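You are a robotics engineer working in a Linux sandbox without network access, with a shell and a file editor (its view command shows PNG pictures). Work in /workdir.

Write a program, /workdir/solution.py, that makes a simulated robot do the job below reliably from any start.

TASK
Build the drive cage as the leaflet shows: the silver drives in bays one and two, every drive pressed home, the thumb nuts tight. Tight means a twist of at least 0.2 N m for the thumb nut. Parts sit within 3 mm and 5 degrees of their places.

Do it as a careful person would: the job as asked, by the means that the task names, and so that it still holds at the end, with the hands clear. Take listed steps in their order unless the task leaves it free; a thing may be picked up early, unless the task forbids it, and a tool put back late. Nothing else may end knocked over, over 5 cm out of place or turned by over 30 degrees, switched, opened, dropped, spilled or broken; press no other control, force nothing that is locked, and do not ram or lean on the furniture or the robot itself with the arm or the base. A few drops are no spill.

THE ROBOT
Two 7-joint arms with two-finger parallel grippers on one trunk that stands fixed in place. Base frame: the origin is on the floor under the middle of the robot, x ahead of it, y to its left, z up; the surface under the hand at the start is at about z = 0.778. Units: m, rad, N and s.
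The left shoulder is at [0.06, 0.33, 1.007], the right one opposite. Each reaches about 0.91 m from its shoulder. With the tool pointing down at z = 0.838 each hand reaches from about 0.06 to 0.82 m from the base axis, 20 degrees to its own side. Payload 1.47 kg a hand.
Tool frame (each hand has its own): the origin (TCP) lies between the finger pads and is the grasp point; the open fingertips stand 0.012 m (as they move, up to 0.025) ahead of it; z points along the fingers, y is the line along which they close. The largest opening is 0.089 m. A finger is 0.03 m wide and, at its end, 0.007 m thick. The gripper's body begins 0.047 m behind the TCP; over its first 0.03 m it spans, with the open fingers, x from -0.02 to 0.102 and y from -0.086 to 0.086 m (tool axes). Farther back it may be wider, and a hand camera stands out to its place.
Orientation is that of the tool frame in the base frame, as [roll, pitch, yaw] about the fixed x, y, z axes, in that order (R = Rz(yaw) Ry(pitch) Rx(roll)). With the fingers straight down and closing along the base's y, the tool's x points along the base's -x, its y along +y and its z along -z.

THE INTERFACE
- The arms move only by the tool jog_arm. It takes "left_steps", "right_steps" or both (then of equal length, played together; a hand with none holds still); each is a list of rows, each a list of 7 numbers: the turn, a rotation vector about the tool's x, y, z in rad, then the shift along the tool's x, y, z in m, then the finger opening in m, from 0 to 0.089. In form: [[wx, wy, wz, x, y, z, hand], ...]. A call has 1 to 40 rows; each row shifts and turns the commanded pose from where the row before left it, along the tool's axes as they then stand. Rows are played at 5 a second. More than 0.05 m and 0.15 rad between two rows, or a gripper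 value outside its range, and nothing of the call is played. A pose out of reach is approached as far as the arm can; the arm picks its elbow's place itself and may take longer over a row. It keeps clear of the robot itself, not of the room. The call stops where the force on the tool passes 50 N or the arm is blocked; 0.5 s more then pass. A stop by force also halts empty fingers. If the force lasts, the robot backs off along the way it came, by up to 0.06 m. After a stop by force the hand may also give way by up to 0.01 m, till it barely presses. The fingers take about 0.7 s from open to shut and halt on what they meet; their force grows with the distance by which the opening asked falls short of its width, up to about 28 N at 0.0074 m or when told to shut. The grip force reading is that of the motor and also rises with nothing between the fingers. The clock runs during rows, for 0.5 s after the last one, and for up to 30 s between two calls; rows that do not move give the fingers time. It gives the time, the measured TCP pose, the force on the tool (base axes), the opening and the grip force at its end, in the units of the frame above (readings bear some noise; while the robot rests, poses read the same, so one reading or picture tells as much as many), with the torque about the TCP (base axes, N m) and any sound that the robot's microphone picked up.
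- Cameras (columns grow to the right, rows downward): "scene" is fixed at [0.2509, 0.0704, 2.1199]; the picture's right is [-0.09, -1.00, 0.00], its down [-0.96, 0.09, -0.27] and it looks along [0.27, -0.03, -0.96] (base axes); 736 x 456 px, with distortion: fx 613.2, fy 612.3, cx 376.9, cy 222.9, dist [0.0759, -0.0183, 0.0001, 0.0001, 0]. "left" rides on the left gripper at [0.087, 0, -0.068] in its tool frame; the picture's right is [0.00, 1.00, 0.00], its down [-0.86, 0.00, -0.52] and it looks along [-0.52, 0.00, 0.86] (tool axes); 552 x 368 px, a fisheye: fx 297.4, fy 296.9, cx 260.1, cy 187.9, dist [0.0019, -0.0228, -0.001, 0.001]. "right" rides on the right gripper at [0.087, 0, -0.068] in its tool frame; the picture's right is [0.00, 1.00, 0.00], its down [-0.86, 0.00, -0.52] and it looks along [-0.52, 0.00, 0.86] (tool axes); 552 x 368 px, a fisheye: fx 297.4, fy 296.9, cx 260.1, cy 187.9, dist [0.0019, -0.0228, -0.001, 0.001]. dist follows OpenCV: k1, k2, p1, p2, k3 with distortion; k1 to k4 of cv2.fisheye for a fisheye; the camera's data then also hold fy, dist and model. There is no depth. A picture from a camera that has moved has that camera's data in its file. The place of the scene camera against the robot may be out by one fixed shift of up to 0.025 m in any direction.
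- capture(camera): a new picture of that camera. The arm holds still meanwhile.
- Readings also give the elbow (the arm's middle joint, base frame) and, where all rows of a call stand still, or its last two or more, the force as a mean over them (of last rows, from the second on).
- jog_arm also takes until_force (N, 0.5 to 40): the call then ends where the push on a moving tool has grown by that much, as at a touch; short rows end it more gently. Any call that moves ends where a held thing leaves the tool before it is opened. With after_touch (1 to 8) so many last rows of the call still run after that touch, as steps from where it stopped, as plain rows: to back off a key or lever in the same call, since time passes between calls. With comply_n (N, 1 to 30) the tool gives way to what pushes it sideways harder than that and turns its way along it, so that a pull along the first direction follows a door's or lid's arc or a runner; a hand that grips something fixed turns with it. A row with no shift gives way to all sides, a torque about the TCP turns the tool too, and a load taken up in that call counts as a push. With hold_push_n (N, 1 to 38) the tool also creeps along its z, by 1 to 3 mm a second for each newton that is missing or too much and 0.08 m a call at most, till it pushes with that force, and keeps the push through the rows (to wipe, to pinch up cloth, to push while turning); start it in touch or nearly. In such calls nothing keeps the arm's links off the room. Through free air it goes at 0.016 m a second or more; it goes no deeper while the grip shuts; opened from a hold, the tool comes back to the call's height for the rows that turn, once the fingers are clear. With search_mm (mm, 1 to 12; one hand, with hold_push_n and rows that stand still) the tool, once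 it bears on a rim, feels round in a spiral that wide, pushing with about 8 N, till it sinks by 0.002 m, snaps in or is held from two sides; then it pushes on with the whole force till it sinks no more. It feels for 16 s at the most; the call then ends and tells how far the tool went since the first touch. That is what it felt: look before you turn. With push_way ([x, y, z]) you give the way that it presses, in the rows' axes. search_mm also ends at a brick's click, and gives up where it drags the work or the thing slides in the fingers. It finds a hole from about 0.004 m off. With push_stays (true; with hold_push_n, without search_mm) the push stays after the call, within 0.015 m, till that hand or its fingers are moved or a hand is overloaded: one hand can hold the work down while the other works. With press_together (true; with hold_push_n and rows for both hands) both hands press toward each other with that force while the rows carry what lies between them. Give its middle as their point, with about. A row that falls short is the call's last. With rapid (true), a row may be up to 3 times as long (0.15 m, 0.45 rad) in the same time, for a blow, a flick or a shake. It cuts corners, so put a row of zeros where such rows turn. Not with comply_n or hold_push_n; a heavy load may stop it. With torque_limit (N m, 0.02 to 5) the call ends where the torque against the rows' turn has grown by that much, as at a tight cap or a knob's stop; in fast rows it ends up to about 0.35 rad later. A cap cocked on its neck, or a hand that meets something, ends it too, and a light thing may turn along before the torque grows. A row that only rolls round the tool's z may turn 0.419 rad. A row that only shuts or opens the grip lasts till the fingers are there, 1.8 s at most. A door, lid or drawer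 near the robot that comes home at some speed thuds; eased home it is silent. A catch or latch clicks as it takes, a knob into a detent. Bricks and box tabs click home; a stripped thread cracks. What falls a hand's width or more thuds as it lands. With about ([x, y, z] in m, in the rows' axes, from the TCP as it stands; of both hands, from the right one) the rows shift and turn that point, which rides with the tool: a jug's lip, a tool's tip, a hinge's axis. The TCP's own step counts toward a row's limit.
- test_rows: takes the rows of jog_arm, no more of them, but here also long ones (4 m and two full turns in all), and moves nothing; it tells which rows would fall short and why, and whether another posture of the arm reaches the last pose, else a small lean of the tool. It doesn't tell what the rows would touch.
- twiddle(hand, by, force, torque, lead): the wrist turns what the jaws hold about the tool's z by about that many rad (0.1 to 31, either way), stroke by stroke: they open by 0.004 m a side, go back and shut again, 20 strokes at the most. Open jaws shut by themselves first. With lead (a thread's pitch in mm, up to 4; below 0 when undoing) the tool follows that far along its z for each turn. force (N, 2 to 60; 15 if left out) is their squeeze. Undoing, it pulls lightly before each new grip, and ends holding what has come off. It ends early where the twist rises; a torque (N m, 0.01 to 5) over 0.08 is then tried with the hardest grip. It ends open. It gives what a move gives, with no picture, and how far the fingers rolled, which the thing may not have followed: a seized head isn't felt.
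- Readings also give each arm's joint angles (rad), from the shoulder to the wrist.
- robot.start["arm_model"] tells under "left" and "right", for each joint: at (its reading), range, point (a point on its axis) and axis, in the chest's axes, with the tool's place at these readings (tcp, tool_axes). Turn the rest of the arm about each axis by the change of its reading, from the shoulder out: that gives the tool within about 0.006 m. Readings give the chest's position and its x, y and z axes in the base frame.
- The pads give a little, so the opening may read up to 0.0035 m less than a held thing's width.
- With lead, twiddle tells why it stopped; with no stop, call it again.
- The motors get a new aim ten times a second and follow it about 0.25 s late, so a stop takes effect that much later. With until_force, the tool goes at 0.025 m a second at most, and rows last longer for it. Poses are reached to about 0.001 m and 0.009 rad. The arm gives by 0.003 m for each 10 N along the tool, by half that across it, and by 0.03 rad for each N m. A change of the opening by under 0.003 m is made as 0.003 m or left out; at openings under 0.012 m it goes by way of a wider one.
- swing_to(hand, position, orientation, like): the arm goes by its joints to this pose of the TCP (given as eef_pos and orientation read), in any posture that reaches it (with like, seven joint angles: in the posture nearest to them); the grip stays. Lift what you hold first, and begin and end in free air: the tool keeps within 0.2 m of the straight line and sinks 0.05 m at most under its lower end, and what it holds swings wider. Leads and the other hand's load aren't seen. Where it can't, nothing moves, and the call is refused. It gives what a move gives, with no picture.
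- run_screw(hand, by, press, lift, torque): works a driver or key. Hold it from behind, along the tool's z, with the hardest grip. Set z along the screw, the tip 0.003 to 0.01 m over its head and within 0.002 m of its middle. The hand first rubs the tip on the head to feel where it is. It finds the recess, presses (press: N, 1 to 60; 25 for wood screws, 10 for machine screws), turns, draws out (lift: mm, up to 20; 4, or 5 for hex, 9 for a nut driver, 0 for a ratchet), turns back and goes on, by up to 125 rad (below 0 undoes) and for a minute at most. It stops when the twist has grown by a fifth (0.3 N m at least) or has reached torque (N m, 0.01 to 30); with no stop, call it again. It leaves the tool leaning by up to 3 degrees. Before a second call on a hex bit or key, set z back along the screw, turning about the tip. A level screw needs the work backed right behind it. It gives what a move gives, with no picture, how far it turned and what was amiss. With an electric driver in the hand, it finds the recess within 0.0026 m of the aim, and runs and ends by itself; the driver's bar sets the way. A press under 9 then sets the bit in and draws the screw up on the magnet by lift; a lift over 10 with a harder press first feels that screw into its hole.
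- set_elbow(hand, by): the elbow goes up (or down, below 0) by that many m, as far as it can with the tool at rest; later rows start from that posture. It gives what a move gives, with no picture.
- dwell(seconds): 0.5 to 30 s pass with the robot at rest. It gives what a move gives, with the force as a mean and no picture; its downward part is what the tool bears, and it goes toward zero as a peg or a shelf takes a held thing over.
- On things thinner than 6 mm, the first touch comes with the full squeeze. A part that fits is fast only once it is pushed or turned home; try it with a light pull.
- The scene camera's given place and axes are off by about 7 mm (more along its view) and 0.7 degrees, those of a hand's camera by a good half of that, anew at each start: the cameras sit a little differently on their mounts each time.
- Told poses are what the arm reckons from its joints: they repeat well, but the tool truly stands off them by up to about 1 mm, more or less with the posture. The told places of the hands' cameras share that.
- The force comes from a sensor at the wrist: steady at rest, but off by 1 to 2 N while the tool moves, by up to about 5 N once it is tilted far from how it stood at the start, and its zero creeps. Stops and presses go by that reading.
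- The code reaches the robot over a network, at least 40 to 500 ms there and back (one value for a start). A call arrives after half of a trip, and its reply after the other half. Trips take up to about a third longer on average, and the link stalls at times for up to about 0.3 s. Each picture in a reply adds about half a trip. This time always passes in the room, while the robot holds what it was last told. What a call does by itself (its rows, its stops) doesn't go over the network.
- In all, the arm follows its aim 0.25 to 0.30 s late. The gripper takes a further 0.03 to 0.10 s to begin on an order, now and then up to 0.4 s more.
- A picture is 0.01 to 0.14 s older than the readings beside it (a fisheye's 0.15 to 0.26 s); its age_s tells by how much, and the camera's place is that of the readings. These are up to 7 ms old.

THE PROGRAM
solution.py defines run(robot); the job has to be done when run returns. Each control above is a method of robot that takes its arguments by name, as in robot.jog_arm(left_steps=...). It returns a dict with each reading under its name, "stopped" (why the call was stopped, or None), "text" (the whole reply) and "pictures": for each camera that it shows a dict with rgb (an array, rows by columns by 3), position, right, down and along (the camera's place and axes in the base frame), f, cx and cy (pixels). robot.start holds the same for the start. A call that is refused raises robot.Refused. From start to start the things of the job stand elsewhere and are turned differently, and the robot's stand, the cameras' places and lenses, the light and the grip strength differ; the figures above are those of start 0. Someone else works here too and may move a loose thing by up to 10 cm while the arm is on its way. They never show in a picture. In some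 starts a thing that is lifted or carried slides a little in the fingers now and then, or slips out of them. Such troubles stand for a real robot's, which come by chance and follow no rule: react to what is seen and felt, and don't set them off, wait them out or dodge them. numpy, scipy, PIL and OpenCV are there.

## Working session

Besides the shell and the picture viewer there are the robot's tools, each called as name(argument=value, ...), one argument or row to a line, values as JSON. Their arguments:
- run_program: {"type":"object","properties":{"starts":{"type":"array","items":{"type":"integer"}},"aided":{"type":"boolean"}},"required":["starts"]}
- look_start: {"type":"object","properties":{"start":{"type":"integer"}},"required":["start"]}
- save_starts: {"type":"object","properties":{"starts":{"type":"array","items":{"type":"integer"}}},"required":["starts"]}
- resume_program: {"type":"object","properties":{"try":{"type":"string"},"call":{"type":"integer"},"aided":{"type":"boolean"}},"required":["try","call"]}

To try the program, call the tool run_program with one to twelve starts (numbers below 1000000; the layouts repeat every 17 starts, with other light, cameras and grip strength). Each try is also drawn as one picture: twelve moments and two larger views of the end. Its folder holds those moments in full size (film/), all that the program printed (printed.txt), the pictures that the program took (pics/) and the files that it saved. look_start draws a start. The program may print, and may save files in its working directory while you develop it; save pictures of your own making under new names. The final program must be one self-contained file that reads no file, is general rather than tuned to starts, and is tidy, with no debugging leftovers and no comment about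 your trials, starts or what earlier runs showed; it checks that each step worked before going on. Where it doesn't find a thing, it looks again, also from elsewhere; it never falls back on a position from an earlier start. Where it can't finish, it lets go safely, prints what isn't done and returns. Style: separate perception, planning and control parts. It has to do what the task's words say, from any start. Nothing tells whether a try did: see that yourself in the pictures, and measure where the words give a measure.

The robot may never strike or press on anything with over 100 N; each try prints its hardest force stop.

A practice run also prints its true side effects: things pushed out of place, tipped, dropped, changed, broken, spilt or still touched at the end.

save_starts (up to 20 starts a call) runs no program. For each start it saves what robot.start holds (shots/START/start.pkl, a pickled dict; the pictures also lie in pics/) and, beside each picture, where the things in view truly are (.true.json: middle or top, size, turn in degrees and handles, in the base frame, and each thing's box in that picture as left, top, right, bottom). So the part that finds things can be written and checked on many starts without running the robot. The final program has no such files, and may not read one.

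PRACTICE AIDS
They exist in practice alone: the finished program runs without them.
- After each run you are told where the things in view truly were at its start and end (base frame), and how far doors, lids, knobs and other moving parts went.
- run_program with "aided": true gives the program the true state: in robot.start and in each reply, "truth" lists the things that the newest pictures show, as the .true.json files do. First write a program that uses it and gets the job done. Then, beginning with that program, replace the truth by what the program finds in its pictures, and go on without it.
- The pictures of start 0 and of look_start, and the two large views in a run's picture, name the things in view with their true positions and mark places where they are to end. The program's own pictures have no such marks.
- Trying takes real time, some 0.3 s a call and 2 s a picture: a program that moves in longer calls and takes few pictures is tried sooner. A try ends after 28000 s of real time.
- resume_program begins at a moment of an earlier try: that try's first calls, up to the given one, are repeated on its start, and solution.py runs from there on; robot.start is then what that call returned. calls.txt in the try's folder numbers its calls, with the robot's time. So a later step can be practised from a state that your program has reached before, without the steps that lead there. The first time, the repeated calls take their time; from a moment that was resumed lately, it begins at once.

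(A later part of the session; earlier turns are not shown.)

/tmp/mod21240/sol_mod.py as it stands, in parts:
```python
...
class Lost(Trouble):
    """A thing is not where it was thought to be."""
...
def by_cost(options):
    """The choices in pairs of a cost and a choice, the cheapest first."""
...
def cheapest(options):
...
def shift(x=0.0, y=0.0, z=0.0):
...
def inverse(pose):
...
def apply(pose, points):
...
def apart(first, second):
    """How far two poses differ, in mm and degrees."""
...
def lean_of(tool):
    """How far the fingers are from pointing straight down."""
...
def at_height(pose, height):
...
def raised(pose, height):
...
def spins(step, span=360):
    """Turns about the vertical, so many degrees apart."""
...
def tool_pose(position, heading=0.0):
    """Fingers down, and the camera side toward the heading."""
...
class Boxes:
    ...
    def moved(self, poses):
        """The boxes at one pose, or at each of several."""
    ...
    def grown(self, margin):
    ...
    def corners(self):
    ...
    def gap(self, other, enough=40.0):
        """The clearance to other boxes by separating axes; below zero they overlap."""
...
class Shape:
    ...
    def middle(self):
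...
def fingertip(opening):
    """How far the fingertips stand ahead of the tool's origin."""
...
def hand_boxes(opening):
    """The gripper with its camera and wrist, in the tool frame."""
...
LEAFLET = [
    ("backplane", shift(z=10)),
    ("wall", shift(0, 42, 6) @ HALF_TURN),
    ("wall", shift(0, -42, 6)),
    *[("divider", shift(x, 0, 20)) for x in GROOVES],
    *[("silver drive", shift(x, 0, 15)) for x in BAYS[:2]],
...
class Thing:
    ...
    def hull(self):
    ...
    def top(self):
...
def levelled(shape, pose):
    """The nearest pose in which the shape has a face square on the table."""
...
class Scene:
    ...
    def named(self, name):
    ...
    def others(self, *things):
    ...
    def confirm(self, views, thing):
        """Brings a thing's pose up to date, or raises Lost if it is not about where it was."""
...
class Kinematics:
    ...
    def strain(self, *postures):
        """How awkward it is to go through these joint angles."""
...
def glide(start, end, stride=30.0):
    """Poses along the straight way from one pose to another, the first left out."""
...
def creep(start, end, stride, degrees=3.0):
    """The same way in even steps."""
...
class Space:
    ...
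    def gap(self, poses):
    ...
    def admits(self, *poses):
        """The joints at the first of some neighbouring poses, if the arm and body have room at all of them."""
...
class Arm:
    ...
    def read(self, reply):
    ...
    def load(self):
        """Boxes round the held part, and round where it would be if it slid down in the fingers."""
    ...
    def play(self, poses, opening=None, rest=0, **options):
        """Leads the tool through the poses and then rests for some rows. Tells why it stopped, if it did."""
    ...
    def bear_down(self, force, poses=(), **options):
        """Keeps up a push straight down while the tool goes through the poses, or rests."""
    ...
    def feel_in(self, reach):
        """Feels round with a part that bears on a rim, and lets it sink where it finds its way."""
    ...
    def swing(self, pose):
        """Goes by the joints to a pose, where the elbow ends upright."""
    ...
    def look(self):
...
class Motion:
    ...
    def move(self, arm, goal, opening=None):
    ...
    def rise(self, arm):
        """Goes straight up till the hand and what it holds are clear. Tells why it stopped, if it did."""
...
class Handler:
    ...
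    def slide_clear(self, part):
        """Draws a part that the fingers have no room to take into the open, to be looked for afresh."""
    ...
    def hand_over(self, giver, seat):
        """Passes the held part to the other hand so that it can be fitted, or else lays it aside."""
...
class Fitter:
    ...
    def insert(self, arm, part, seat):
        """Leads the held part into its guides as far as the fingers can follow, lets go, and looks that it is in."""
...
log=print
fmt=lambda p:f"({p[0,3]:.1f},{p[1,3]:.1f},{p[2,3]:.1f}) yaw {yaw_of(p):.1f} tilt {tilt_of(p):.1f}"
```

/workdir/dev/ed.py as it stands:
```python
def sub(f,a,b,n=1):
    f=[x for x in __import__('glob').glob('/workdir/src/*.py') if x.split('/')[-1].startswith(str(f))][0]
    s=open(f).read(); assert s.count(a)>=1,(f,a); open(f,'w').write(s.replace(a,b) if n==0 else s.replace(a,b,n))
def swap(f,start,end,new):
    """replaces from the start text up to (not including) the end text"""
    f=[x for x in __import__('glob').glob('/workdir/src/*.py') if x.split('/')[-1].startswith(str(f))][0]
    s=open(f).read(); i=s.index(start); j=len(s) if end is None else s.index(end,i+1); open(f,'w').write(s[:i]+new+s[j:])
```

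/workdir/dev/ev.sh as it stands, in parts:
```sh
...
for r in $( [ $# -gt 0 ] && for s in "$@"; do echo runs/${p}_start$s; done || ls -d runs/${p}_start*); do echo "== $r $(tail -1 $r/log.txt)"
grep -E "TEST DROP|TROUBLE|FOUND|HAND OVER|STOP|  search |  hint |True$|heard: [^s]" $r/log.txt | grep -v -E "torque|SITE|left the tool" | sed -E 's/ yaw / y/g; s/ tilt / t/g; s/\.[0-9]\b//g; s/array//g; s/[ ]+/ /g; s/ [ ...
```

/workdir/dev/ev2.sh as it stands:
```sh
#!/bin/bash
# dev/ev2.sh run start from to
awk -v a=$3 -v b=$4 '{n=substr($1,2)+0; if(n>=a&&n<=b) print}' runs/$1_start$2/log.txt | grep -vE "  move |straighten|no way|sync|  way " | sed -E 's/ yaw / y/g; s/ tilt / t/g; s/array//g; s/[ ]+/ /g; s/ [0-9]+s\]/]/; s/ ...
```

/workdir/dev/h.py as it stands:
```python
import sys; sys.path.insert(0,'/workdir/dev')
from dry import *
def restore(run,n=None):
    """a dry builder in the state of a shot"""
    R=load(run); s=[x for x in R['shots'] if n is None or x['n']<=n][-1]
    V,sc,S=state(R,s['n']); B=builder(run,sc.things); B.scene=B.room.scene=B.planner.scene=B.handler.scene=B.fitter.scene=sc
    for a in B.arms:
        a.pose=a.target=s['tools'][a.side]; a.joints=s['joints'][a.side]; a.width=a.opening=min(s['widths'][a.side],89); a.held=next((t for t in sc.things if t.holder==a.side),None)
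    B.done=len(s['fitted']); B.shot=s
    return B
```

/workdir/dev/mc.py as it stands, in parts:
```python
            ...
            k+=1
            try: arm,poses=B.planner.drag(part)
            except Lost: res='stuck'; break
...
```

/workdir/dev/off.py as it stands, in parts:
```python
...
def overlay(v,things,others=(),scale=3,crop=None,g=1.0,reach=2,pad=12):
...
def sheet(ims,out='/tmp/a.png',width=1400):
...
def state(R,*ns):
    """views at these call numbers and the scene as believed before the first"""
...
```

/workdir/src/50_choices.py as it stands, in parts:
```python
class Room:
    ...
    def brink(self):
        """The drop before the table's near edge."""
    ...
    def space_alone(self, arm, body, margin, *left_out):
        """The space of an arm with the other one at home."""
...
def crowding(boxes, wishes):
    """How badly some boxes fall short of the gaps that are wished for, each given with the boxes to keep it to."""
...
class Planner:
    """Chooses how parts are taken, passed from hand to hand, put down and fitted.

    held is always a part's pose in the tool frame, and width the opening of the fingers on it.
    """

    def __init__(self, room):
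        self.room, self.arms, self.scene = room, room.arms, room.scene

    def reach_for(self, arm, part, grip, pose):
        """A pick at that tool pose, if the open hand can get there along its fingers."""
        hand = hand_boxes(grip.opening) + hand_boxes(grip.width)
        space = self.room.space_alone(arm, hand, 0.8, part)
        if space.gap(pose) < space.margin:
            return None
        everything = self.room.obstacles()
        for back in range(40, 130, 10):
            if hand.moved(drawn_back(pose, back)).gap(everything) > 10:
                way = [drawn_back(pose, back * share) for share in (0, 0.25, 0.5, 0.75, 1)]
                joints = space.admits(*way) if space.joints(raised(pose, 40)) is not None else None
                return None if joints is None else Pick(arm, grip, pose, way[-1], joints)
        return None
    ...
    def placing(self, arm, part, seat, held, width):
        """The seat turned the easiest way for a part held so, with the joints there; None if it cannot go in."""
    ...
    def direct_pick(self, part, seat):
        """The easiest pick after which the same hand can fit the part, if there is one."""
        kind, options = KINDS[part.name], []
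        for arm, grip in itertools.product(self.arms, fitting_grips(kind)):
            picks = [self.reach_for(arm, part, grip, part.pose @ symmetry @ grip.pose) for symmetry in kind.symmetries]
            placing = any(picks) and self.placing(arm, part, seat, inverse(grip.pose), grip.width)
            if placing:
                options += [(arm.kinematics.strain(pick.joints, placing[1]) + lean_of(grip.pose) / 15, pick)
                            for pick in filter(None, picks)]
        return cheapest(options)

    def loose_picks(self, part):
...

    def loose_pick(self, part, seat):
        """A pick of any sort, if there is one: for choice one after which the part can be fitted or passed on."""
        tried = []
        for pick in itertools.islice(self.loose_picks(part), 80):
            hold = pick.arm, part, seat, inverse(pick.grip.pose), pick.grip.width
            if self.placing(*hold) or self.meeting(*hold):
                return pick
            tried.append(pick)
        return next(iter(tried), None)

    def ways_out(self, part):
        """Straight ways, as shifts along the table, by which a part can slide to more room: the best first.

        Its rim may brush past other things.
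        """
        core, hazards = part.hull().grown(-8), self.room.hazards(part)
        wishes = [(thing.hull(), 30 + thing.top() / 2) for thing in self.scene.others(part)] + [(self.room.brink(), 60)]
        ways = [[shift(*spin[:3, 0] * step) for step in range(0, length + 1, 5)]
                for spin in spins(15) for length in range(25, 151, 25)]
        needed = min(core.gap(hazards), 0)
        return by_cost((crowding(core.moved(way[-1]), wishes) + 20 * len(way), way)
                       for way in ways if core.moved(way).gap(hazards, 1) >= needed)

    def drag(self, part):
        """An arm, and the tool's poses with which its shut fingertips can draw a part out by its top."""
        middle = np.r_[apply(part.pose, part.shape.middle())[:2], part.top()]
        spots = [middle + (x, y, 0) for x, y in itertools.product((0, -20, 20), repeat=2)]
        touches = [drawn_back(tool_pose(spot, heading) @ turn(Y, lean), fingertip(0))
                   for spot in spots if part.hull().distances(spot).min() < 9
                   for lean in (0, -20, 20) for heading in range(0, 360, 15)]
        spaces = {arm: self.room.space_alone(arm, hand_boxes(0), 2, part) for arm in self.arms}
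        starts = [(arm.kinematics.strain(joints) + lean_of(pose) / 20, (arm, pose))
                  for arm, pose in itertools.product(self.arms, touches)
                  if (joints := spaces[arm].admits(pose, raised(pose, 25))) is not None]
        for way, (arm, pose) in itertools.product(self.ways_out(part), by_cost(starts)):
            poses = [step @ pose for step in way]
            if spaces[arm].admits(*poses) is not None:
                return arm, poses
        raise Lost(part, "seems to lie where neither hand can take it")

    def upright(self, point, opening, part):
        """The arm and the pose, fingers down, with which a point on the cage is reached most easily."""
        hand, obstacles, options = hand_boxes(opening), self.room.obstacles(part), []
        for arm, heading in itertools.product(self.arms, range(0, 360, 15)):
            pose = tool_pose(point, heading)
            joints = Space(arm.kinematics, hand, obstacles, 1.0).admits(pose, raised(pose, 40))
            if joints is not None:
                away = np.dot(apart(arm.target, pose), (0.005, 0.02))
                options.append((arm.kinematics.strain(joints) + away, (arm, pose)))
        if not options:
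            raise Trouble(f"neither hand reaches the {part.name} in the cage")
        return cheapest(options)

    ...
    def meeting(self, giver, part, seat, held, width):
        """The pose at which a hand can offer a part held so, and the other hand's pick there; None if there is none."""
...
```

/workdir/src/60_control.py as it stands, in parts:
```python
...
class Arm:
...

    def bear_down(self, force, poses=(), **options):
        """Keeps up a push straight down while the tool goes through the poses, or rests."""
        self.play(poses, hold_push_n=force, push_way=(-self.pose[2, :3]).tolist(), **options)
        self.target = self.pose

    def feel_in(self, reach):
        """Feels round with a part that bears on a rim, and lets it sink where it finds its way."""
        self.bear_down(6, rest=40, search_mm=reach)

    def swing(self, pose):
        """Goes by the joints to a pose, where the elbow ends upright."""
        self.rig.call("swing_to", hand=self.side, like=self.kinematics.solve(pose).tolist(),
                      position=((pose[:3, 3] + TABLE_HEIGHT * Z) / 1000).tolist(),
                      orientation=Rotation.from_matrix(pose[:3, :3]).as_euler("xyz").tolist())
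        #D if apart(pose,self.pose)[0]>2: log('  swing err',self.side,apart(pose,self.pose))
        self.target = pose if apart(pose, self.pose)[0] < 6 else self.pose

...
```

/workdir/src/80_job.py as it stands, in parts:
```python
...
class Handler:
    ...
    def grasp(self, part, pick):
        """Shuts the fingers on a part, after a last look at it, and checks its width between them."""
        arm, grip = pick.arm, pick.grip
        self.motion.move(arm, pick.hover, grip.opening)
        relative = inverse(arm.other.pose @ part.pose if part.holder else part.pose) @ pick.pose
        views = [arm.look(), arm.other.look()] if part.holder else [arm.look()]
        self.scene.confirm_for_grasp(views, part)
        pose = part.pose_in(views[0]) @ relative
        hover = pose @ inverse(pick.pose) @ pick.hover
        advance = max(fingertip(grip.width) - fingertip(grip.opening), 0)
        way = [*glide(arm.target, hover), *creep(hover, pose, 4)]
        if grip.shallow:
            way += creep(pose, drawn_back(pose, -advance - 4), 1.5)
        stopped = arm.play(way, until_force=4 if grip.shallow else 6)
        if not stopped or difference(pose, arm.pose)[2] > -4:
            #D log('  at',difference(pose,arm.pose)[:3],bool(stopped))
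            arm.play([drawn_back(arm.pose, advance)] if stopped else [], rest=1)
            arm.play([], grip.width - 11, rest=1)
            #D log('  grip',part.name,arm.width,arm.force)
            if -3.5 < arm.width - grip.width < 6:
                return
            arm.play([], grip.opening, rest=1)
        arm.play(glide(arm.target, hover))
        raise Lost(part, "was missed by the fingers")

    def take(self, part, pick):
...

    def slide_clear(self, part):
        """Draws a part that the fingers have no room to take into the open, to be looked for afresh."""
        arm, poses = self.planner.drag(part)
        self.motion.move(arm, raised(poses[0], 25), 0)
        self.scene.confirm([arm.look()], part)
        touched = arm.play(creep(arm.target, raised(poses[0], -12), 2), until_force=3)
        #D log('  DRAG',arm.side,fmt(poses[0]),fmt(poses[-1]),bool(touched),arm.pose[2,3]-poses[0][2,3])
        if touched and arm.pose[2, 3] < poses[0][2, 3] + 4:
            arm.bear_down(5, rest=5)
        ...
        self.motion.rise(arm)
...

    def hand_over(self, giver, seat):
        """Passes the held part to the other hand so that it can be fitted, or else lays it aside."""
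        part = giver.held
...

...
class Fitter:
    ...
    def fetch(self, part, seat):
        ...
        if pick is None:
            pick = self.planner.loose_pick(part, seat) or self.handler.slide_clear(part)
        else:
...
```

run_program(
  starts=[2,4,8,11],
  aided=true,
)

```text
start 2: the program ran to its end; ended at 2435 s after 819 calls; force stops 0; side effects: none; picture: runs/047_start2/film.png
truly, at the start (base frame, m): cage floor middle [0.547, 0.038, 0.843], turned -90.0 degrees; backplane middle [0.662, 0.052, 0.793], turned -87.0 degrees; grooved wall middle [0.604, -0.145, 0.837], turned -90.0 degrees; grooved wall middle [0.656, -0.145, 0.837], turned 90.0 degrees; divider middle [0.49, 0.385, 0.822], turned -90.0 degrees; divider middle [0.49, 0.349, 0.822], turned -90.0 degrees; divider middle [0.49, 0.313, 0.822], turned -90.0 degrees; divider middle [0.49, 0.277, 0.822], turned -90.0 degrees; divider middle [0.49, 0.241, 0.822], turned -90.0 degrees; divider middle [0.49, 0.205, 0.822], turned -90.0 degrees; cage cover middle [0.481, -0.18, 0.792], turned -97.0 degrees; flash drive middle [0.615, 0.249, 0.832], turned -90.0 degrees; flash drive middle [0.615, 0.387, 0.832], turned -90.0 degrees; disk drive middle [0.615, 0.203, 0.832], turned -90.0 degrees; disk drive middle [0.615, 0.295, 0.832], turned -90.0 degrees; disk drive middle [0.615, 0.341, 0.832], turned -90.0 degrees
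truly, at the end (base frame, m): cage floor middle [0.33, 0.136, 0.843], turned -90.0 degrees; backplane middle [0.33, 0.135, 0.793], turned -90.0 degrees; grooved wall middle [0.372, 0.135, 0.839], turned 90.0 degrees; grooved wall middle [0.288, 0.136, 0.839], turned -90.0 degrees; divider middle [0.49, 0.385, 0.822], turned -90.0 degrees; divider middle [0.49, 0.349, 0.822], turned -90.0 degrees; divider middle [0.49, 0.313, 0.822], turned -90.0 degrees; divider middle [0.49, 0.277, 0.822], turned -90.0 degrees; divider middle [0.49, 0.241, 0.822], turned -90.0 degrees; divider middle [0.468, 0.131, 0.779], turned 17.0 degrees; cage cover middle [0.481, -0.18, 0.792], turned -97.0 degrees; flash drive middle [0.615, 0.249, 0.832], turned -90.0 degrees; flash drive middle [0.615, 0.387, 0.832], turned -90.0 degrees; disk drive middle [0.615, 0.203, 0.832], turned -90.0 degrees; disk drive middle [0.615, 0.295, 0.832], turned -90.0 degrees; disk drive middle [0.615, 0.341, 0.832], turned -90.0 degrees
Trying again: the wall was laid flat as a test.
Trying again: the wall lay where neither hand could take it.
Trying again: the right hand finds no free way.
Trying again: the divider was laid flat as a test.
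Trying again: the divider lay where neither hand could take it.
Trying again: the divider is not where it was.
Trying again: the divider was missed by the fingers.
Trying again: the divider was missed by the fingers.
Trying again: the divider was missed by the fingers.
Trying again: the divider was missed by the fingers.
Trying again: the divider was missed by the fingers.
Trying again: the divider was missed by the fingers.
Trying again: the divider was missed by the fingers.
Trying again: the divider was missed by the fingers.
Trying again: the divider was missed by the fingers.
Stopping: no further try is left. Not fitted: divider (1).

start 4: the program ran to its end; ended at 1522 s after 518 calls; force stops 0; side effects: none; picture: runs/047_start4/film.png
truly, at the start (base frame, m): cage floor middle [0.506, 0.078, 0.843], turned 6.0 degrees; backplane middle [0.66, 0.049, 0.793], turned -79.0 degrees; grooved wall middle [0.604, -0.145, 0.837], turned -90.0 degrees; grooved wall middle [0.656, -0.145, 0.837], turned 90.0 degrees; divider middle [0.49, 0.385, 0.822], turned -90.0 degrees; divider middle [0.49, 0.349, 0.822], turned -90.0 degrees; divider middle [0.49, 0.313, 0.822], turned -90.0 degrees; divider middle [0.49, 0.277, 0.822], turned -90.0 degrees; divider middle [0.49, 0.241, 0.822], turned -90.0 degrees; divider middle [0.49, 0.205, 0.822], turned -90.0 degrees; cage cover middle [0.504, -0.192, 0.792], turned -81.0 degrees; flash drive middle [0.615, 0.249, 0.832], turned -90.0 degrees; flash drive middle [0.615, 0.387, 0.832], turned -90.0 degrees; disk drive middle [0.615, 0.203, 0.832], turned -90.0 degrees; disk drive middle [0.615, 0.295, 0.832], turned -90.0 degrees; disk drive middle [0.615, 0.341, 0.832], turned -90.0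 degrees
truly, at the end (base frame, m): cage floor middle [0.359, 0.016, 0.843], turned -90.0 degrees; backplane middle [0.36, 0.016, 0.793], turned -90.0 degrees; grooved wall middle [0.402, 0.016, 0.839], turned 90.0 degrees; grooved wall middle [0.317, 0.016, 0.839], turned -90.0 degrees; divider middle [0.49, 0.385, 0.822], turned -90.0 degrees; divider middle [0.49, 0.349, 0.822], turned -90.0 degrees; divider middle [0.49, 0.313, 0.822], turned -90.0 degrees; divider middle [0.49, 0.277, 0.822], turned -90.0 degrees; divider middle [0.49, 0.241, 0.822], turned -90.0 degrees; divider middle [0.361, 0.066, 0.838], turned -90.0 degrees; cage cover middle [0.504, -0.192, 0.792], turned -81.0 degrees; flash drive middle [0.615, 0.249, 0.832], turned -90.0 degrees; flash drive middle [0.615, 0.387, 0.832], turned -90.0 degrees; disk drive middle [0.615, 0.203, 0.832], turned -90.0 degrees; disk drive middle [0.615, 0.295, 0.832], turned -90.0 degrees; disk drive middle [0.615, 0.341, 0.832], turned -90.0 degrees
Trying again: the wall was laid flat as a test.
Trying again: the wall lay where neither hand could take it.
Trying again: the right hand finds no free way.
Trying again: the divider was laid flat as a test.
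Trying again: the divider lay where neither hand could take it.
Trying again: the divider is not where it was.
The cage is built, with its drives pressed home and its nuts tight.

start 8: the program ran to its end; ended at 1624 s after 568 calls; force stops 0; side effects: none; picture: runs/047_start8/film.png
truly, at the start (base frame, m): cage floor middle [0.488, 0.025, 0.843], turned -71.0 degrees; backplane middle [0.655, 0.003, 0.793], turned -92.0 degrees; grooved wall middle [0.604, -0.195, 0.837], turned -90.0 degrees; grooved wall middle [0.656, -0.195, 0.837], turned 90.0 degrees; divider middle [0.49, 0.335, 0.822], turned -90.0 degrees; divider middle [0.49, 0.299, 0.822], turned -90.0 degrees; divider middle [0.49, 0.263, 0.822], turned -90.0 degrees; divider middle [0.49, 0.227, 0.822], turned -90.0 degrees; divider middle [0.49, 0.191, 0.822], turned -90.0 degrees; divider middle [0.49, 0.155, 0.822], turned -90.0 degrees; cage cover middle [0.346, -0.16, 0.792], turned 8.0 degrees; flash drive middle [0.615, 0.199, 0.832], turned -90.0 degrees; flash drive middle [0.615, 0.337, 0.832], turned -90.0 degrees; disk drive middle [0.615, 0.153, 0.832], turned -90.0 degrees; disk drive middle [0.615, 0.245, 0.832], turned -90.0 degrees; disk drive middle [0.615, 0.291, 0.832], turned -90.0 degrees
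truly, at the end (base frame, m): cage floor middle [0.331, 0.03, 0.843], turned -90.0 degrees; backplane middle [0.331, 0.03, 0.793], turned -90.0 degrees; grooved wall middle [0.373, 0.03, 0.839], turned 90.0 degrees; grooved wall middle [0.288, 0.03, 0.839], turned -90.0 degrees; divider middle [0.49, 0.335, 0.822], turned -90.0 degrees; divider middle [0.49, 0.299, 0.822], turned -90.0 degrees; divider middle [0.49, 0.263, 0.822], turned -90.0 degrees; divider middle [0.49, 0.227, 0.822], turned -90.0 degrees; divider middle [0.49, 0.191, 0.822], turned -90.0 degrees; divider middle [0.331, 0.08, 0.838], turned -90.0 degrees; cage cover middle [0.346, -0.16, 0.792], turned 8.0 degrees; flash drive middle [0.615, 0.199, 0.832], turned -90.0 degrees; flash drive middle [0.615, 0.337, 0.832], turned -90.0 degrees; disk drive middle [0.615, 0.153, 0.832], turned -90.0 degrees; disk drive middle [0.615, 0.245, 0.832], turned -90.0 degrees; disk drive middle [0.615, 0.291, 0.832], turned -90.0 degrees
Trying again: the wall was laid flat as a test.
Trying again: the wall lay where neither hand could take it.
Trying again: the wall was laid flat as a test.
Trying again: the divider slipped out of the left hand.
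Trying again: the divider was laid flat as a test.
Trying again: the divider lay where neither hand could take it.
The cage is built, with its drives pressed home and its nuts tight.

start 11: the program ran to its end; ended at 1512 s after 516 calls; force stops 0; side effects: none; picture: runs/047_start11/film.png
truly, at the start (base frame, m): cage floor middle [0.394, -0.065, 0.843], turned 177.0 degrees; backplane middle [0.656, -0.028, 0.793], turned -74.0 degrees; grooved wall middle [0.604, -0.245, 0.837], turned -90.0 degrees; grooved wall middle [0.656, -0.245, 0.837], turned 90.0 degrees; divider middle [0.49, 0.285, 0.822], turned -90.0 degrees; divider middle [0.49, 0.249, 0.822], turned -90.0 degrees; divider middle [0.49, 0.213, 0.822], turned -90.0 degrees; divider middle [0.49, 0.177, 0.822], turned -90.0 degrees; divider middle [0.49, 0.141, 0.822], turned -90.0 degrees; divider middle [0.49, 0.105, 0.822], turned -90.0 degrees; cage cover middle [0.447, -0.269, 0.792], turned 10.0 degrees; flash drive middle [0.615, 0.149, 0.832], turned -90.0 degrees; flash drive middle [0.615, 0.287, 0.832], turned -90.0 degrees; disk drive middle [0.615, 0.103, 0.832], turned -90.0 degrees; disk drive middle [0.615, 0.195, 0.832], turned -90.0 degrees; disk drive middle [0.615, 0.241, 0.832], turned -90.0 degrees
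truly, at the end (base frame, m): cage floor middle [0.331, 0.001, 0.843], turned -90.0 degrees; backplane middle [0.33, 0.001, 0.793], turned -90.0 degrees; grooved wall middle [0.372, 0.002, 0.839], turned 90.0 degrees; grooved wall middle [0.288, 0.001, 0.839], turned -89.0 degrees; divider middle [0.49, 0.285, 0.822], turned -90.0 degrees; divider middle [0.49, 0.249, 0.822], turned -90.0 degrees; divider middle [0.49, 0.213, 0.822], turned -90.0 degrees; divider middle [0.49, 0.177, 0.822], turned -90.0 degrees; divider middle [0.49, 0.141, 0.822], turned -90.0 degrees; divider middle [0.33, 0.051, 0.838], turned -90.0 degrees; cage cover middle [0.447, -0.269, 0.792], turned 10.0 degrees; flash drive middle [0.615, 0.149, 0.832], turned -90.0 degrees; flash drive middle [0.615, 0.287, 0.832], turned -90.0 degrees; disk drive middle [0.615, 0.103, 0.832], turned -90.0 degrees; disk drive middle [0.615, 0.195, 0.832], turned -90.0 degrees; disk drive middle [0.615, 0.241, 0.832], turned -90.0 degrees
Trying again: the wall was laid flat as a test.
Trying again: the wall lay where neither hand could take it.
Trying again: the wall was laid flat as a test.
Trying again: the divider was laid flat as a test.
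Trying again: the divider lay where neither hand could take it.
The cage is built, with its drives pressed home and its nuts tight.
```

```bash
cd /workdir; for s in 2 4 8 11; do echo == $s; grep -E "LAY|DRAG|TROUBLE|FOUND|HAND OVER|PART|  grip |  at |confirm (wall|div)" runs/047_start$s/log.txt | awk '{n=substr($1,2)+0; if(n>80) print}' | sed -E 's/ yaw / y/g; s/ tilt / t/g; s/array//g; s/[ ]+/ /g; s/ [0-9]+s\]/]/; s/.(middle|truth).,//g' | cut -c1-150 | head -$([ $s = 2 ] && echo 75 || echo 16); done
```

```text
== 2
[88] PART wall right (606.8,-144.3,92.0) y-89.9 t180.0 7.2 19.2 False
[90] confirm wall 0.69 [ 0.3 0.2 -0.6 0.1 -0. -0.2]
[91] at [-0.2 -0.2 1.1] False
[93] grip wall 7.2 [0.1 0.4 0.2]
[96] LAY wall (520.0,80.3,3.0) y-0.2 t22.2
[98] TROUBLE the wall was laid flat as a test
[135] FOUND wall (521.9,68.0,6.4) y-1.6 t90.0 0.49 ( ([520.4, 13. , 6.4]),  (([520., 12., 6.]), -2.0, 90))
[144] confirm wall 0.49 [-0.7 0.3 -0.4 0. 0.1 0.1]
[145] DRAG left (540.4,33.0,37.0) y-30.0 t180.0 (553.4,81.3,37.0) y-30.0 t180.0 True 0.25528192826103435
[148] TROUBLE the wall lay where neither hand could take it
[183] FOUND wall (521.8,68.4,6.4) y-1.6 t90.0 0.50 ( ([520.3, 13.4, 6.4]),  (([520., 13., 6.]), -2.0, 90))
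[183] PART wall left (520.7,27.4,35.7) y88.4 t180.0 30.0 33.0 True
[193] confirm wall 0.43 [ 1. -0.9 0.4 -0. -0.1 -0. ]
[194] at [0.3 0.4 0.4] True
[196] grip wall 30.8 [-0.1 -0.8 0.3]
[197] HAND OVER (546.4,30.3,101.1) y110.8 t135.0 (553.2,-23.9,117.7) y-180.0 t135.0
[207] confirm wall 0.51 [ 0.4 -0.3 0.5 -0.4 -0.2 -0.1]
[208] at [ 0.8 -0.2 -0.8] False
[210] grip wall 7.2 [-0.7 1.3 0. ]
[255] PART wall right (653.4,-144.5,92.0) y-90.1 t180.0 7.2 19.2 False
[257] confirm wall 0.67 [-0.3 -0.1 -0.5 -0. 0. -0. ]
[258] at [ 1.4 -0.6 -0.2] False
[260] grip wall 7.2 [-0.2 0.1 0.2]
[266] TROUBLE the right hand finds no free way
[289] PART divider left (496.7,205.1,91.0) y-0.1 t165.0 2.9 14.9 False
[291] confirm divider 0.87 [ 0.1 0.1 0.1 -0. 0. -0. ]
[292] at [-0.9 -0.1 -0.5] False
[294] grip divider 2.9 [ 0. -0.1 -0.2]
[302] LAY divider (520.3,80.0,1.5) y-179.8 t22.0
[304] TROUBLE the divider was laid flat as a test
[345] FOUND divider (517.8,80.5,1.5) y-109.9 t90.0 0.72 ( ([477.8, 80.7, 1.5]),  (([478., 81., 1.]), 180.0, 90))
[351] confirm divider 0.64 [ 0.5 -0.6 0.4 -0.3 0.1 -0. ]
[352] DRAG left (497.8,100.7,27.2) y-30.0 t180.0 (547.8,100.7,27.2) y-30.0 t180.0 True -0.1447180601632141
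[355] TROUBLE the divider lay where neither hand could take it
[393] FOUND divider (518.9,80.3,1.5) y1.3 t90.0 0.72 ( ([478.9, 80.8, 1.5]),  (([479., 81., 1.]), -1.0, 90))
[393] PART divider left (478.9,80.8,18.8) y-0.7 t180.0 76.0 88.0 True
[402] confirm divider 0.03 [ 0. 0.4 -0.6 -0.1 0. 0. ]
[402] TROUBLE the divider is not where it was
[431] FOUND divider (507.7,133.2,1.5) y7.4 t90.0 0.75 ( ([467.8, 131.1, 1.5]),  (([468., 131., 1.]), 17.0, 90))
[431] PART divider left (467.8,131.1,18.8) y3.1 t180.0 76.0 88.0 True
[439] confirm divider 0.68 [ 0.3 -0.5 0.2 0. 0.1 0. ]
[441] TROUBLE the divider was missed by the fingers
[481] FOUND divider (507.8,133.4,1.5) y-5.0 t90.0 0.74 ( ([467.9, 131.2, 1.5]),  (([468., 131., 1.]), 17.0, 90))
[481] PART divider left (467.9,131.2,18.8) y3.1 t180.0 76.0 88.0 True
[487] confirm divider 0.67 [0.3 0. 0.3 0.1 0.1 0. ]
[489] TROUBLE the divider was missed by the fingers
[523] FOUND divider (507.5,133.3,1.5) y-175.0 t90.0 0.75 ( ([467.6, 131.2, 1.5]),  (([468., 131., 1.]), 17.0, 90))
[523] PART divider left (467.6,131.2,17.4) y3.1 t180.0 76.0 88.0 True
[531] confirm divider 0.66 [ 0.3 -0.4 0.1 0. 0.1 0. ]
[533] TROUBLE the divider was missed by the fingers
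[569] FOUND divider (507.7,133.3,1.5) y7.2 t90.0 0.75 ( ([467.8, 131.1, 1.5]),  (([468., 131., 1.]), 17.0, 90))
[569] PART divider left (467.8,131.1,18.8) y3.1 t180.0 76.0 88.0 True
[577] confirm divider 0.68 [ 0.3 -0.3 0.2 0.1 0.1 0. ]
[579] TROUBLE the divider was missed by the fingers
[619] FOUND divider (507.7,133.4,1.5) y3.1 t90.0 0.73 ( ([467.8, 131.2, 1.5]),  (([468., 131., 1.]), 17.0, 90))
[619] PART divider left (467.8,131.2,18.8) y3.1 t180.0 76.0 88.0 True
[626] confirm divider 0.69 [ 0.3 -0.1 0.2 0.1 0.1 0. ]
[628] TROUBLE the divider was missed by the fingers
[664] FOUND divider (507.6,133.4,1.5) y34.4 t90.0 0.74 ( ([467.7, 131.2, 1.5]),  (([468., 131., 1.]), 17.0, 90))
[664] PART divider left (467.7,131.2,18.8) y3.1 t180.0 76.0 88.0 True
[672] confirm divider 0.67 [ 0.3 -0.2 0.1 -0. 0.1 0. ]
[674] TROUBLE the divider was missed by the fingers
[717] FOUND divider (507.7,133.3,1.5) y-95.0 t90.0 0.73 ( ([467.8, 131.2, 1.5]),  (([468., 131., 1.]), 17.0, 90))
[717] PART divider left (467.8,131.2,18.8) y3.1 t180.0 76.0 88.0 True
[725] confirm divider 0.66 [ 0.3 -0.2 0.1 0.1 0.1 0. ]
[727] TROUBLE the divider was missed by the fingers
[759] FOUND divider (507.7,133.4,1.5) y-126.5 t90.0 0.74 ( ([467.8, 131.2, 1.5]),  (([468., 131., 1.]), 17.0, 90))
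[759] PART divider left (467.8,131.2,18.8) y3.1 t180.0 76.0 88.0 True
[768] confirm divider 0.68 [ 0.3 0. 0.3 -0. 0.1 0. ]
[770] TROUBLE the divider was missed by the fingers
[801] FOUND divider (507.6,133.3,1.5) y13.7 t90.0 0.74 ( ([467.6, 131.1, 1.5]),  (([468., 131., 1.]), 17.0, 90))
[801] PART divider left (467.6,131.1,18.8) y3.1 t180.0 76.0 88.0 True
[809] confirm divider 0.67 [ 0.3 -0.3 0. 0. 0.1 0. ]
[811] TROUBLE the divider was missed by the fingers
== 4
[95] PART wall right (607.1,-144.7,92.0) y-90.0 t180.0 7.2 19.2 False
[97] confirm wall 0.71 [ 0.3 -0.2 -0.4 0. -0. -0.1]
[98] at [ 0.5 -0.2 -1.1] False
[100] grip wall 7.1000000000000005 [-0.2 0.2 0.3]
[103] LAY wall (520.2,78.4,4.4) y-0.1 t21.8
[105] TROUBLE the wall was laid flat as a test
[148] FOUND wall (520.3,69.3,7.0) y-0.3 t85.8 0.39 ( ([520.1, 14.4, 11.1]),  (([519., 13., 11.]), 0.0, 85))
[154] confirm wall 0.44 [-0.3 0.3 0.1 0. -0.2 0.3]
[155] DRAG left (540.1,34.4,45.9) y-30.0 t180.0 (565.1,77.7,45.9) y-30.0 t180.0 True -4.4679866135067385
[158] TROUBLE the wall lay where neither hand could take it
[194] FOUND wall (520.9,69.8,7.4) y-0.2 t85.7 0.41 ( ([520.7, 14.9, 11.5]),  (([520., 14., 11.]), 0.0, 85))
[194] PART wall left (520.6,31.1,39.7) y89.7 t175.7 30.0 33.0 True
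[202] confirm wall 0.42 [ 0.4 -1.1 0.8 -0.1 -0.1 0. ]
[203] at [0.3 0.5 0.1] True
[205] grip wall 30.700000000000003 [-0.7 0.1 1. ]
[206] HAND OVER (546.4,74.6,110.8) y106.5 t155.0 (553.2,18.1,107.9) y-180.0 t115.0
== 8
[91] PART wall right (606.7,-194.9,92.0) y-89.9 t180.0 7.2 19.2 False
[93] confirm wall 0.74 [ 0. 0.2 -0.5 0.1 -0. -0.3]
[94] at [ 0.5 -0.1 -0.3] False
[96] grip wall 7.2 [ 0.4 -0.2 0.3]
[99] LAY wall (500.4,-20.3,5.2) y0.1 t22.1
[101] TROUBLE the wall was laid flat as a test
[148] FOUND wall (500.3,-30.5,7.3) y-0.7 t85.7 0.49 ( ([499.6, -85.4, 11.4]),  (([500., -86., 11.]), -1.0, 85))
[150] confirm wall 0.50 [-0.4 -0.8 0.5 0. -0.1 0.1]
[151] DRAG right (519.6,-105.4,46.3) y30.0 t180.0 (545.5,-8.8,46.3) y30.0 t180.0 True -2.18749324535181
[154] TROUBLE the wall lay where neither hand could take it
[188] FOUND wall (507.7,-12.9,6.4) y-4.7 t90.0 0.48 ( ([503.2, -67.7, 6.4]),  (([503., -68., 6.]), -5.0, 90))
[188] PART wall right (504.4,-53.8,35.7) y85.3 t180.0 30.0 33.0 True
[190] confirm wall 0.40 [ 0.2 -1. 0.5 -0. -0.1 -0. ]
[191] at [0.1 0.2 0.4] True
[193] grip wall 30.8 [ 0.3 -0.4 0.3]
[194] HAND OVER (500.0,-30.6,100.8) y-90.0 t135.0 (500.0,21.4,115.2) y180.0 t135.0
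== 11
[100] PART wall right (606.6,-244.6,92.0) y-89.9 t180.0 7.2 19.2 False
[102] confirm wall 0.74 [ 0.5 0.1 -0.5 0.1 -0. -0.2]
[103] at [ 0.4 0.5 -0.5] False
[105] grip wall 7.0 [ 0.1 -0.1 0.4]
[109] LAY wall (519.6,-60.0,3.8) y-0.7 t21.9
[111] TROUBLE the wall was laid flat as a test
[148] FOUND wall (516.4,-61.0,7.2) y3.1 t77.4 0.48 ( ([ 519.4, -114.6, 19.1]),  (([ 520., -115., 19.]), 3.0, 77))
[151] confirm wall 0.53 [-0.4 0.1 0.2 -0. -0.2 0. ]
[152] DRAG right (539.4,-134.6,61.9) y15.0 t180.0 (558.8,-62.2,61.9) y15.0 t180.0 True -6.473760532996401
[155] TROUBLE the wall lay where neither hand could take it
[202] FOUND wall (514.9,-55.6,6.4) y6.1 t90.0 0.49 ( ([ 520.7, -110.3, 6.4]),  (([ 521., -111., 6.]), 6.0, 90))
[202] PART wall right (519.2,-96.4,35.7) y96.1 t180.0 30.0 33.0 True
[204] confirm wall 0.45 [-0.3 -0.7 0.3 -0.1 -0.1 -0. ]
[205] at [0.1 0.4 0.2] True
[207] grip wall 30.700000000000003 [0. 1.2 0.4]
[208] HAND OVER (500.0,-80.6,100.8) y-90.0 t135.0 (500.0,-28.6,115.2) y180.0 t135.0
```

```bash
cd /workdir; dev/ev2.sh 047 2 431 442; cat > /tmp/v.py <<'E'
import sys; sys.path.insert(0,'/workdir/dev')
from h import *
B=restore('runs/047_start2',439)
for i,t in enumerate(B.scene.things): print(i,t.name,fmt(t.pose))
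part=B.scene.things[1]
for a in B.arms: print(a.side,fmt(a.pose),a.width)
P=list(itertools.islice(B.planner.loose_picks(part),400)); print(len(P))
for p in P[:400:12]:
    hand=hand_boxes(p.grip.opening).moved(p.pose)
    print(p.arm.side,fmt(p.pose),p.grip.width,p.grip.opening,sorted((round(float(hand.gap(t.hull())),1),t.name) for t in B.scene.others(part))[:2])
R=load('runs/047_start2'); V,sc,S=state(R,439); sheet([overlay(V[0],[part],[],scale=2,crop='all')])
E
python3 /tmp/v.py; sed -n 439,442p runs/047_start2/calls.txt
```

```text
[431] LOCATE divider (518.9,80.3,1.5) y1.3 t90.0 12
[431] confirm floor 0.55 [ 0.2 -0.4 -0.1 -0. -0. -0. ]
[431] hint divider (330.4,184.7,85.3) y-89.9 t0.6 0.09
[431] search 216 (507.7,133.2,1.5) y-7.8 t90.1 0.75
[431] FOUND divider (507.7,133.2,1.5) y7.4 t90.0 0.75 ( ([467.8, 131.1, 1.5]),  (([468., 131., 1.]), 17.0, 90))
[431] PART divider left (467.8,131.1,18.8) y3.1 t180.0 76.0 88.0 True
[439] confirm divider 0.68 [ 0.3 -0.5 0.2 0. 0.1 0. ]
[441] TROUBLE the divider was missed by the fingers
0 wall rack (630.1,-144.3,-0.0) yaw 90.0 tilt 0.0
1 divider (507.7,133.2,1.5) yaw 7.4 tilt 90.0
2 divider (490.4,241.1,4.0) yaw 89.9 tilt 0.0
3 divider (490.5,277.1,4.0) yaw 89.9 tilt 0.0
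4 divider (490.5,313.1,4.0) yaw 89.9 tilt 0.0
5 divider (490.6,349.1,4.0) yaw 89.9 tilt 0.0
6 divider (490.6,385.1,4.0) yaw 89.9 tilt 0.0
7 divider rack (490.5,295.1,0.0) yaw 89.9 tilt 0.0
8 black drive (614.9,203.2,4.0) yaw -90.0 tilt 0.0
9 silver drive (615.0,249.2,4.0) yaw -89.9 tilt 0.0
10 black drive (615.0,295.1,4.0) yaw -89.8 tilt 0.0
11 black drive (615.0,341.0,4.0) yaw -90.0 tilt 0.0
12 silver drive (615.0,387.0,4.0) yaw -90.0 tilt 0.0
13 drive rack (615.1,295.1,-0.0) yaw 90.0 tilt 0.0
14 floor (330.4,135.3,-0.4) yaw -90.3 tilt 0.3
15 cover (481.7,-179.4,-0.0) yaw 83.3 tilt 0.0
16 stand (662.3,52.2,0.0) yaw -87.4 tilt 0.0
17 leaflet (757.2,138.3,0.0) yaw -98.4 tilt 0.0
18 nut (431.5,-12.0,-0.0) yaw -0.8 tilt 0.0
19 nut (283.7,-233.8,0.0) yaw -0.4 tilt 0.0
20 nut (388.3,-18.5,0.0) yaw -1.3 tilt 0.0
21 nut (628.8,-280.7,0.0) yaw 0.2 tilt 0.0
left (468.2,130.9,58.8) yaw 3.2 tilt 179.8 88.7
right (300.2,-380.2,290.1) yaw -0.2 tilt 179.7 88.7
40
left (467.8,131.1,18.8) yaw 3.1 tilt 180.0 76.0 88.0 [(1.3, 'divider rack'), (22.3, 'divider')]
left (468.5,118.8,17.4) yaw 93.1 tilt 180.0 80.0 89 [(8.0, 'floor'), (9.2, 'divider')]
left (466.5,155.7,17.4) yaw -86.9 tilt 180.0 80.0 89 [(5.8, 'floor'), (15.3, 'divider rack')]
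left (441.8,129.7,18.8) yaw 3.1 tilt 180.0 76.0 88.0 [(2.8, 'divider rack'), (8.5, 'floor')]
439 1261.2 s capture
440 1264.0 s jog_arm
441 1265.0 s jog_arm
442 1265.8 s jog_arm
```

View /tmp/a.png

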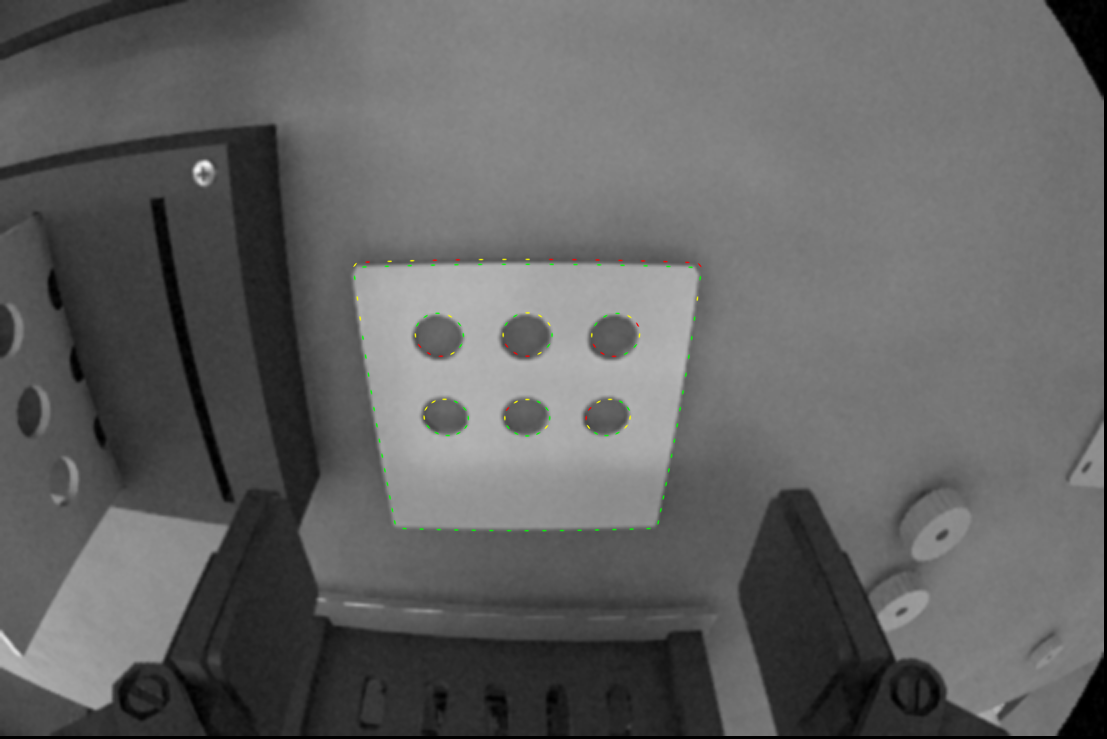

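```bash
cd /workdir; python3 - <<'E'
import sys; sys.path.insert(0,'/workdir/dev')
from ed import *
# misses
sub('50','''    held is always a part's pose in the tool frame, and width the opening of the fingers on it.
    """

    def __init__(self, room):
        self.room, self.arms, self.scene = room, room.arms, room.scene
''','''    held is always a part's pose in the tool frame, and width the opening of the fingers on it.
    """

    def __init__(self, room):
        self.room, self.arms, self.scene, self.missed = room, room.arms, room.scene, []

    def misses(self, pick):
        """How often the fingers have come to nothing at about that place and in that direction."""
        return sum(apart(pose, pick.pose)[0] < 20 and abs(pose[:3, 1] @ pick.pose[:3, 1]) > 0.95
                   for pose in self.missed)
''')
sub('50','''                options += [(arm.kinematics.strain(pick.joints, placing[1]) + lean_of(grip.pose) / 15, pick)
                            for pick in filter(None, picks)]
''','''                options += [(arm.kinematics.strain(pick.joints, placing[1]) + lean_of(grip.pose) / 15, pick)
                            for pick in picks if pick and self.misses(pick) < 2]
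''')
swap('50','    def loose_pick(self','    def ways_out(self','''    def loose_pick(self, part, seat):
        """A pick of any sort, if there is one: for choice a fresh one after which the part can go in or be passed."""
        hopeful = (pick for pick in self.loose_picks(part) if self.misses(pick) < 2)
        picks = sorted(itertools.islice(hopeful, 80), key=self.misses)
        for pick in picks:
            hold = pick.arm, part, seat, inverse(pick.grip.pose), pick.grip.width
            if self.placing(*hold) or self.meeting(*hold):
                return pick
        return next(iter(picks), None)

''')
sub('80','''        arm.play(glide(arm.target, hover))
        raise Lost(part, "was missed by the fingers")''','''        arm.play(glide(arm.target, hover))
        self.planner.missed.append(pose)
        raise Lost(part, "was missed by the fingers")''')
swap('50','    def ways_out(self','    def upright(self','''    def ways_out(self, part):
        """Directions and lengths by which a part can slide to more room, its rim brushing past: the best first."""
        core, hazards, options = part.hull().grown(-8), self.room.hazards(part), []
        wishes = [(thing.hull(), 30 + thing.top() / 2) for thing in self.scene.others(part)] + [(self.room.brink(), 60)]
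        for spin, length in itertools.product(spins(15), range(25, 151, 25)):
            way = [shift(*spin[:3, 0] * step) for step in range(0, length + 1, 5)]
            if core.moved(way).gap(hazards, 1) >= min(core.gap(hazards), 0):
                options.append((crowding(core.moved(way[-1]), wishes) + 4 * length, (spin[:3, 0], length)))
        return by_cost(options)

    def shove(self, part):
        """An arm, and the two ends of a stroke with which its shut fingertips push a part into the open."""
        hand, hull = hand_boxes(0), part.hull()
        foot = np.r_[apply(part.pose, part.shape.middle())[:2], hull.corners()[..., 2].min() + 3]
        spaces = {arm: self.room.space_alone(arm, hand, 2, part) for arm in self.arms}
        for direction, length in self.ways_out(part):
            options = []
            for aside, heading in itertools.product((0, -15, 15), range(0, 360, 15)):
                over = tool_pose(foot + aside * np.cross(Z, direction) + fingertip(0) * Z, heading)
                behind = (shift(*-back * direction) @ over for back in range(20, 200, 3))
                start = next(pose for pose in behind if hand.moved([pose, raised(pose, 20)]).gap(hull, 4) > 3)
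                end = shift(*(length + 5) * direction) @ start
                for arm in self.arms:
                    joints = spaces[arm].admits(start, raised(start, 25), *creep(start, end, 12))
                    if joints is not None:
                        options.append((arm.kinematics.strain(joints) + abs(aside) / 5, (arm, start, end)))
            if options:
                return cheapest(options)
        raise Lost(part, "seems to lie where neither hand can get at it")

''')
swap('80','    def slide_clear(self','    def hand_over(self','''    def push_clear(self, part):
        """Pushes a part that the fingers cannot take into the open, to be looked for afresh."""
        arm, start, end = self.planner.shove(part)
        self.motion.move(arm, raised(start, 25), 0)
        self.scene.confirm([arm.look()], part)
        arm.play(creep(arm.target, raised(start, -5), 2), until_force=3)
        #D log('  SHOVE',arm.side,fmt(start),fmt(end),arm.pose[2,3]-start[2,3])
        if arm.pose[2, 3] < start[2, 3]:
            start = raised(arm.pose, 0.7)
            arm.play([start, *creep(start, at_height(end, start[2, 3]), 4)], until_force=8)
            #D log('  shoved',fmt(arm.pose),arm.force)
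            part.pose = shift(*(arm.pose - start)[:2, 3]) @ part.pose
        self.motion.rise(arm)
        raise Lost(part, "lay where neither hand could take it")

''')
sub('80','self.handler.slide_clear(part)','self.handler.push_clear(part)')
swap('60','    def bear_down(self','    def swing(self','''    def feel_in(self, reach):
        """Feels round with a part that bears on a rim, and lets it sink where it finds its way."""
        self.play([], rest=40, hold_push_n=6, search_mm=reach, push_way=(-self.pose[2, :3]).tolist())
        self.target = self.pose

''')
s=open('/workdir/dev/mc.py').read()
s=s.replace("arm,poses=B.planner.drag(part)","arm,*poses=B.planner.shove(part)")
open('/workdir/dev/mc.py','w').write(s)
E
cat > /tmp/v.py <<'E'
import sys; sys.path.insert(0,'/workdir/dev')
from h import *
for run,n in (('runs/045_start400',354),('runs/047_start2',439)):
  B=restore(run,n)
  part=B.scene.things[1]; t=time.time()
  for k in range(3):
    arm,*poses=B.planner.shove(part); print(arm.side,fmt(poses[0]),fmt(poses[-1]),time.time()-t)
    part.pose=levelled(part.shape,poses[-1]@inverse(poses[0])@part.pose)
    p=B.planner.loose_pick(part,LEAFLET[3][1]); print(p and (p.arm.side,fmt(p.pose),p.grip.width),time.time()-t)
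    if p: break
B=restore('runs/047_start2',439); part=B.scene.things[1]
for k in range(12):
    p=B.planner.loose_pick(part,LEAFLET[3][1]); print(p and (p.arm.side,fmt(p.pose),p.grip.width))
    if not p: break
    B.planner.missed.append(p.pose)
E
python3 /tmp/v.py
```

```text
left (531.9,155.0,27.2) yaw 0.0 tilt 180.0 (501.9,155.0,27.2) yaw 0.0 tilt 180.0 0.4916038513183594
None 3.285163164138794Traceback (most recent call last):
  File "/tmp/v.py", line 7, in <module>
    arm,*poses=B.planner.shove(part); print(arm.side,fmt(poses[0]),fmt(poses[-1]),time.time()-t)
               ~~~~~~~~~~~~~~~^^^^^^
  File "/tmp/mod21549/sol_mod.py", line 1852, in shove
    raise Lost(part, "seems to lie where neither hand can get at it")
sol_mod.Lost: the divider seems to lie where neither hand can get at it
```

```bash
cd /workdir; python3 - <<'E'
import sys; sys.path.insert(0,'/workdir/dev')
from ed import *
sub('50','''        """Directions and lengths by which a part can slide to more room, its rim brushing past: the best first."""
        core, hazards, options = part.hull().grown(-8), self.room.hazards(part), []
''','''        """Directions and lengths by which a part can slide to more room, the best first.

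        Its rim may brush past things, and it may take a nut along.
        """
        core, hazards, options = part.hull().grown(-8), self.room.hazards(part, *self.scene.named("nut")), []
''')
E
python3 /tmp/v.py; (python3 dev/mc.py 1 200 > /tmp/mc1.txt 2>&1 &) ; python3 dev/mc.py 2 200 > /tmp/mc2.txt 2>&1; sleep 20; cat /tmp/mc1.txt /tmp/mc2.txt
```

```text
left (531.9,155.0,27.2) yaw 0.0 tilt 180.0 (501.9,155.0,27.2) yaw 0.0 tilt 180.0 1.1202092170715332
None 3.634251117706299
runs/044_start316 silver drive (461.2,99.6,7.4) yaw -77.0 tilt 90.0 ok 1
runs/044_start315 wall (768.1,-105.8,6.4) yaw -177.0 tilt 90.0 ok 1
runs/044_start319 silver drive (605.4,86.1,7.4) yaw 170.9 tilt 90.0 ok 2
runs/044_start319 silver drive (539.0,94.3,7.4) yaw -7.0 tilt 90.0 ok 1
('backplane', 'ok', 0) 36
('black drive', 'ok', 0) 18
('cover', 'ok', 0) 6
('divider', 'ok', 0) 48
('nut', 'ok', 0) 30
('silver drive', 'ok', 0) 9
('silver drive', 'ok', 1) 2
('silver drive', 'ok', 2) 1
('wall', 'ok', 0) 13
('wall', 'ok', 1) 1
runs/044_start315 black drive (507.6,149.3,7.4) yaw -177.3 tilt 90.0 ok 1
runs/044_start315 black drive (525.5,146.4,7.4) yaw 176.4 tilt 90.0 ok 1
runs/044_start318 silver drive (489.2,39.3,7.4) yaw 6.9 tilt 90.0 ok 1
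('backplane', 'ok', 0) 36
('black drive', 'ok', 0) 27
('black drive', 'ok', 1) 2
('cover', 'ok', 0) 12
('divider', 'ok', 0) 54
('nut', 'ok', 0) 30
('silver drive', 'ok', 0) 17
('silver drive', 'ok', 1) 1
('wall', 'ok', 0) 17Traceback (most recent call last):
  File "/tmp/v.py", line 7, in <module>
    arm,*poses=B.planner.shove(part); print(arm.side,fmt(poses[0]),fmt(poses[-1]),time.time()-t)
               ~~~~~~~~~~~~~~~^^^^^^
  File "/tmp/mod21566/sol_mod.py", line 1855, in shove
    raise Lost(part, "seems to lie where neither hand can get at it")
sol_mod.Lost: the divider seems to lie where neither hand can get at it
```

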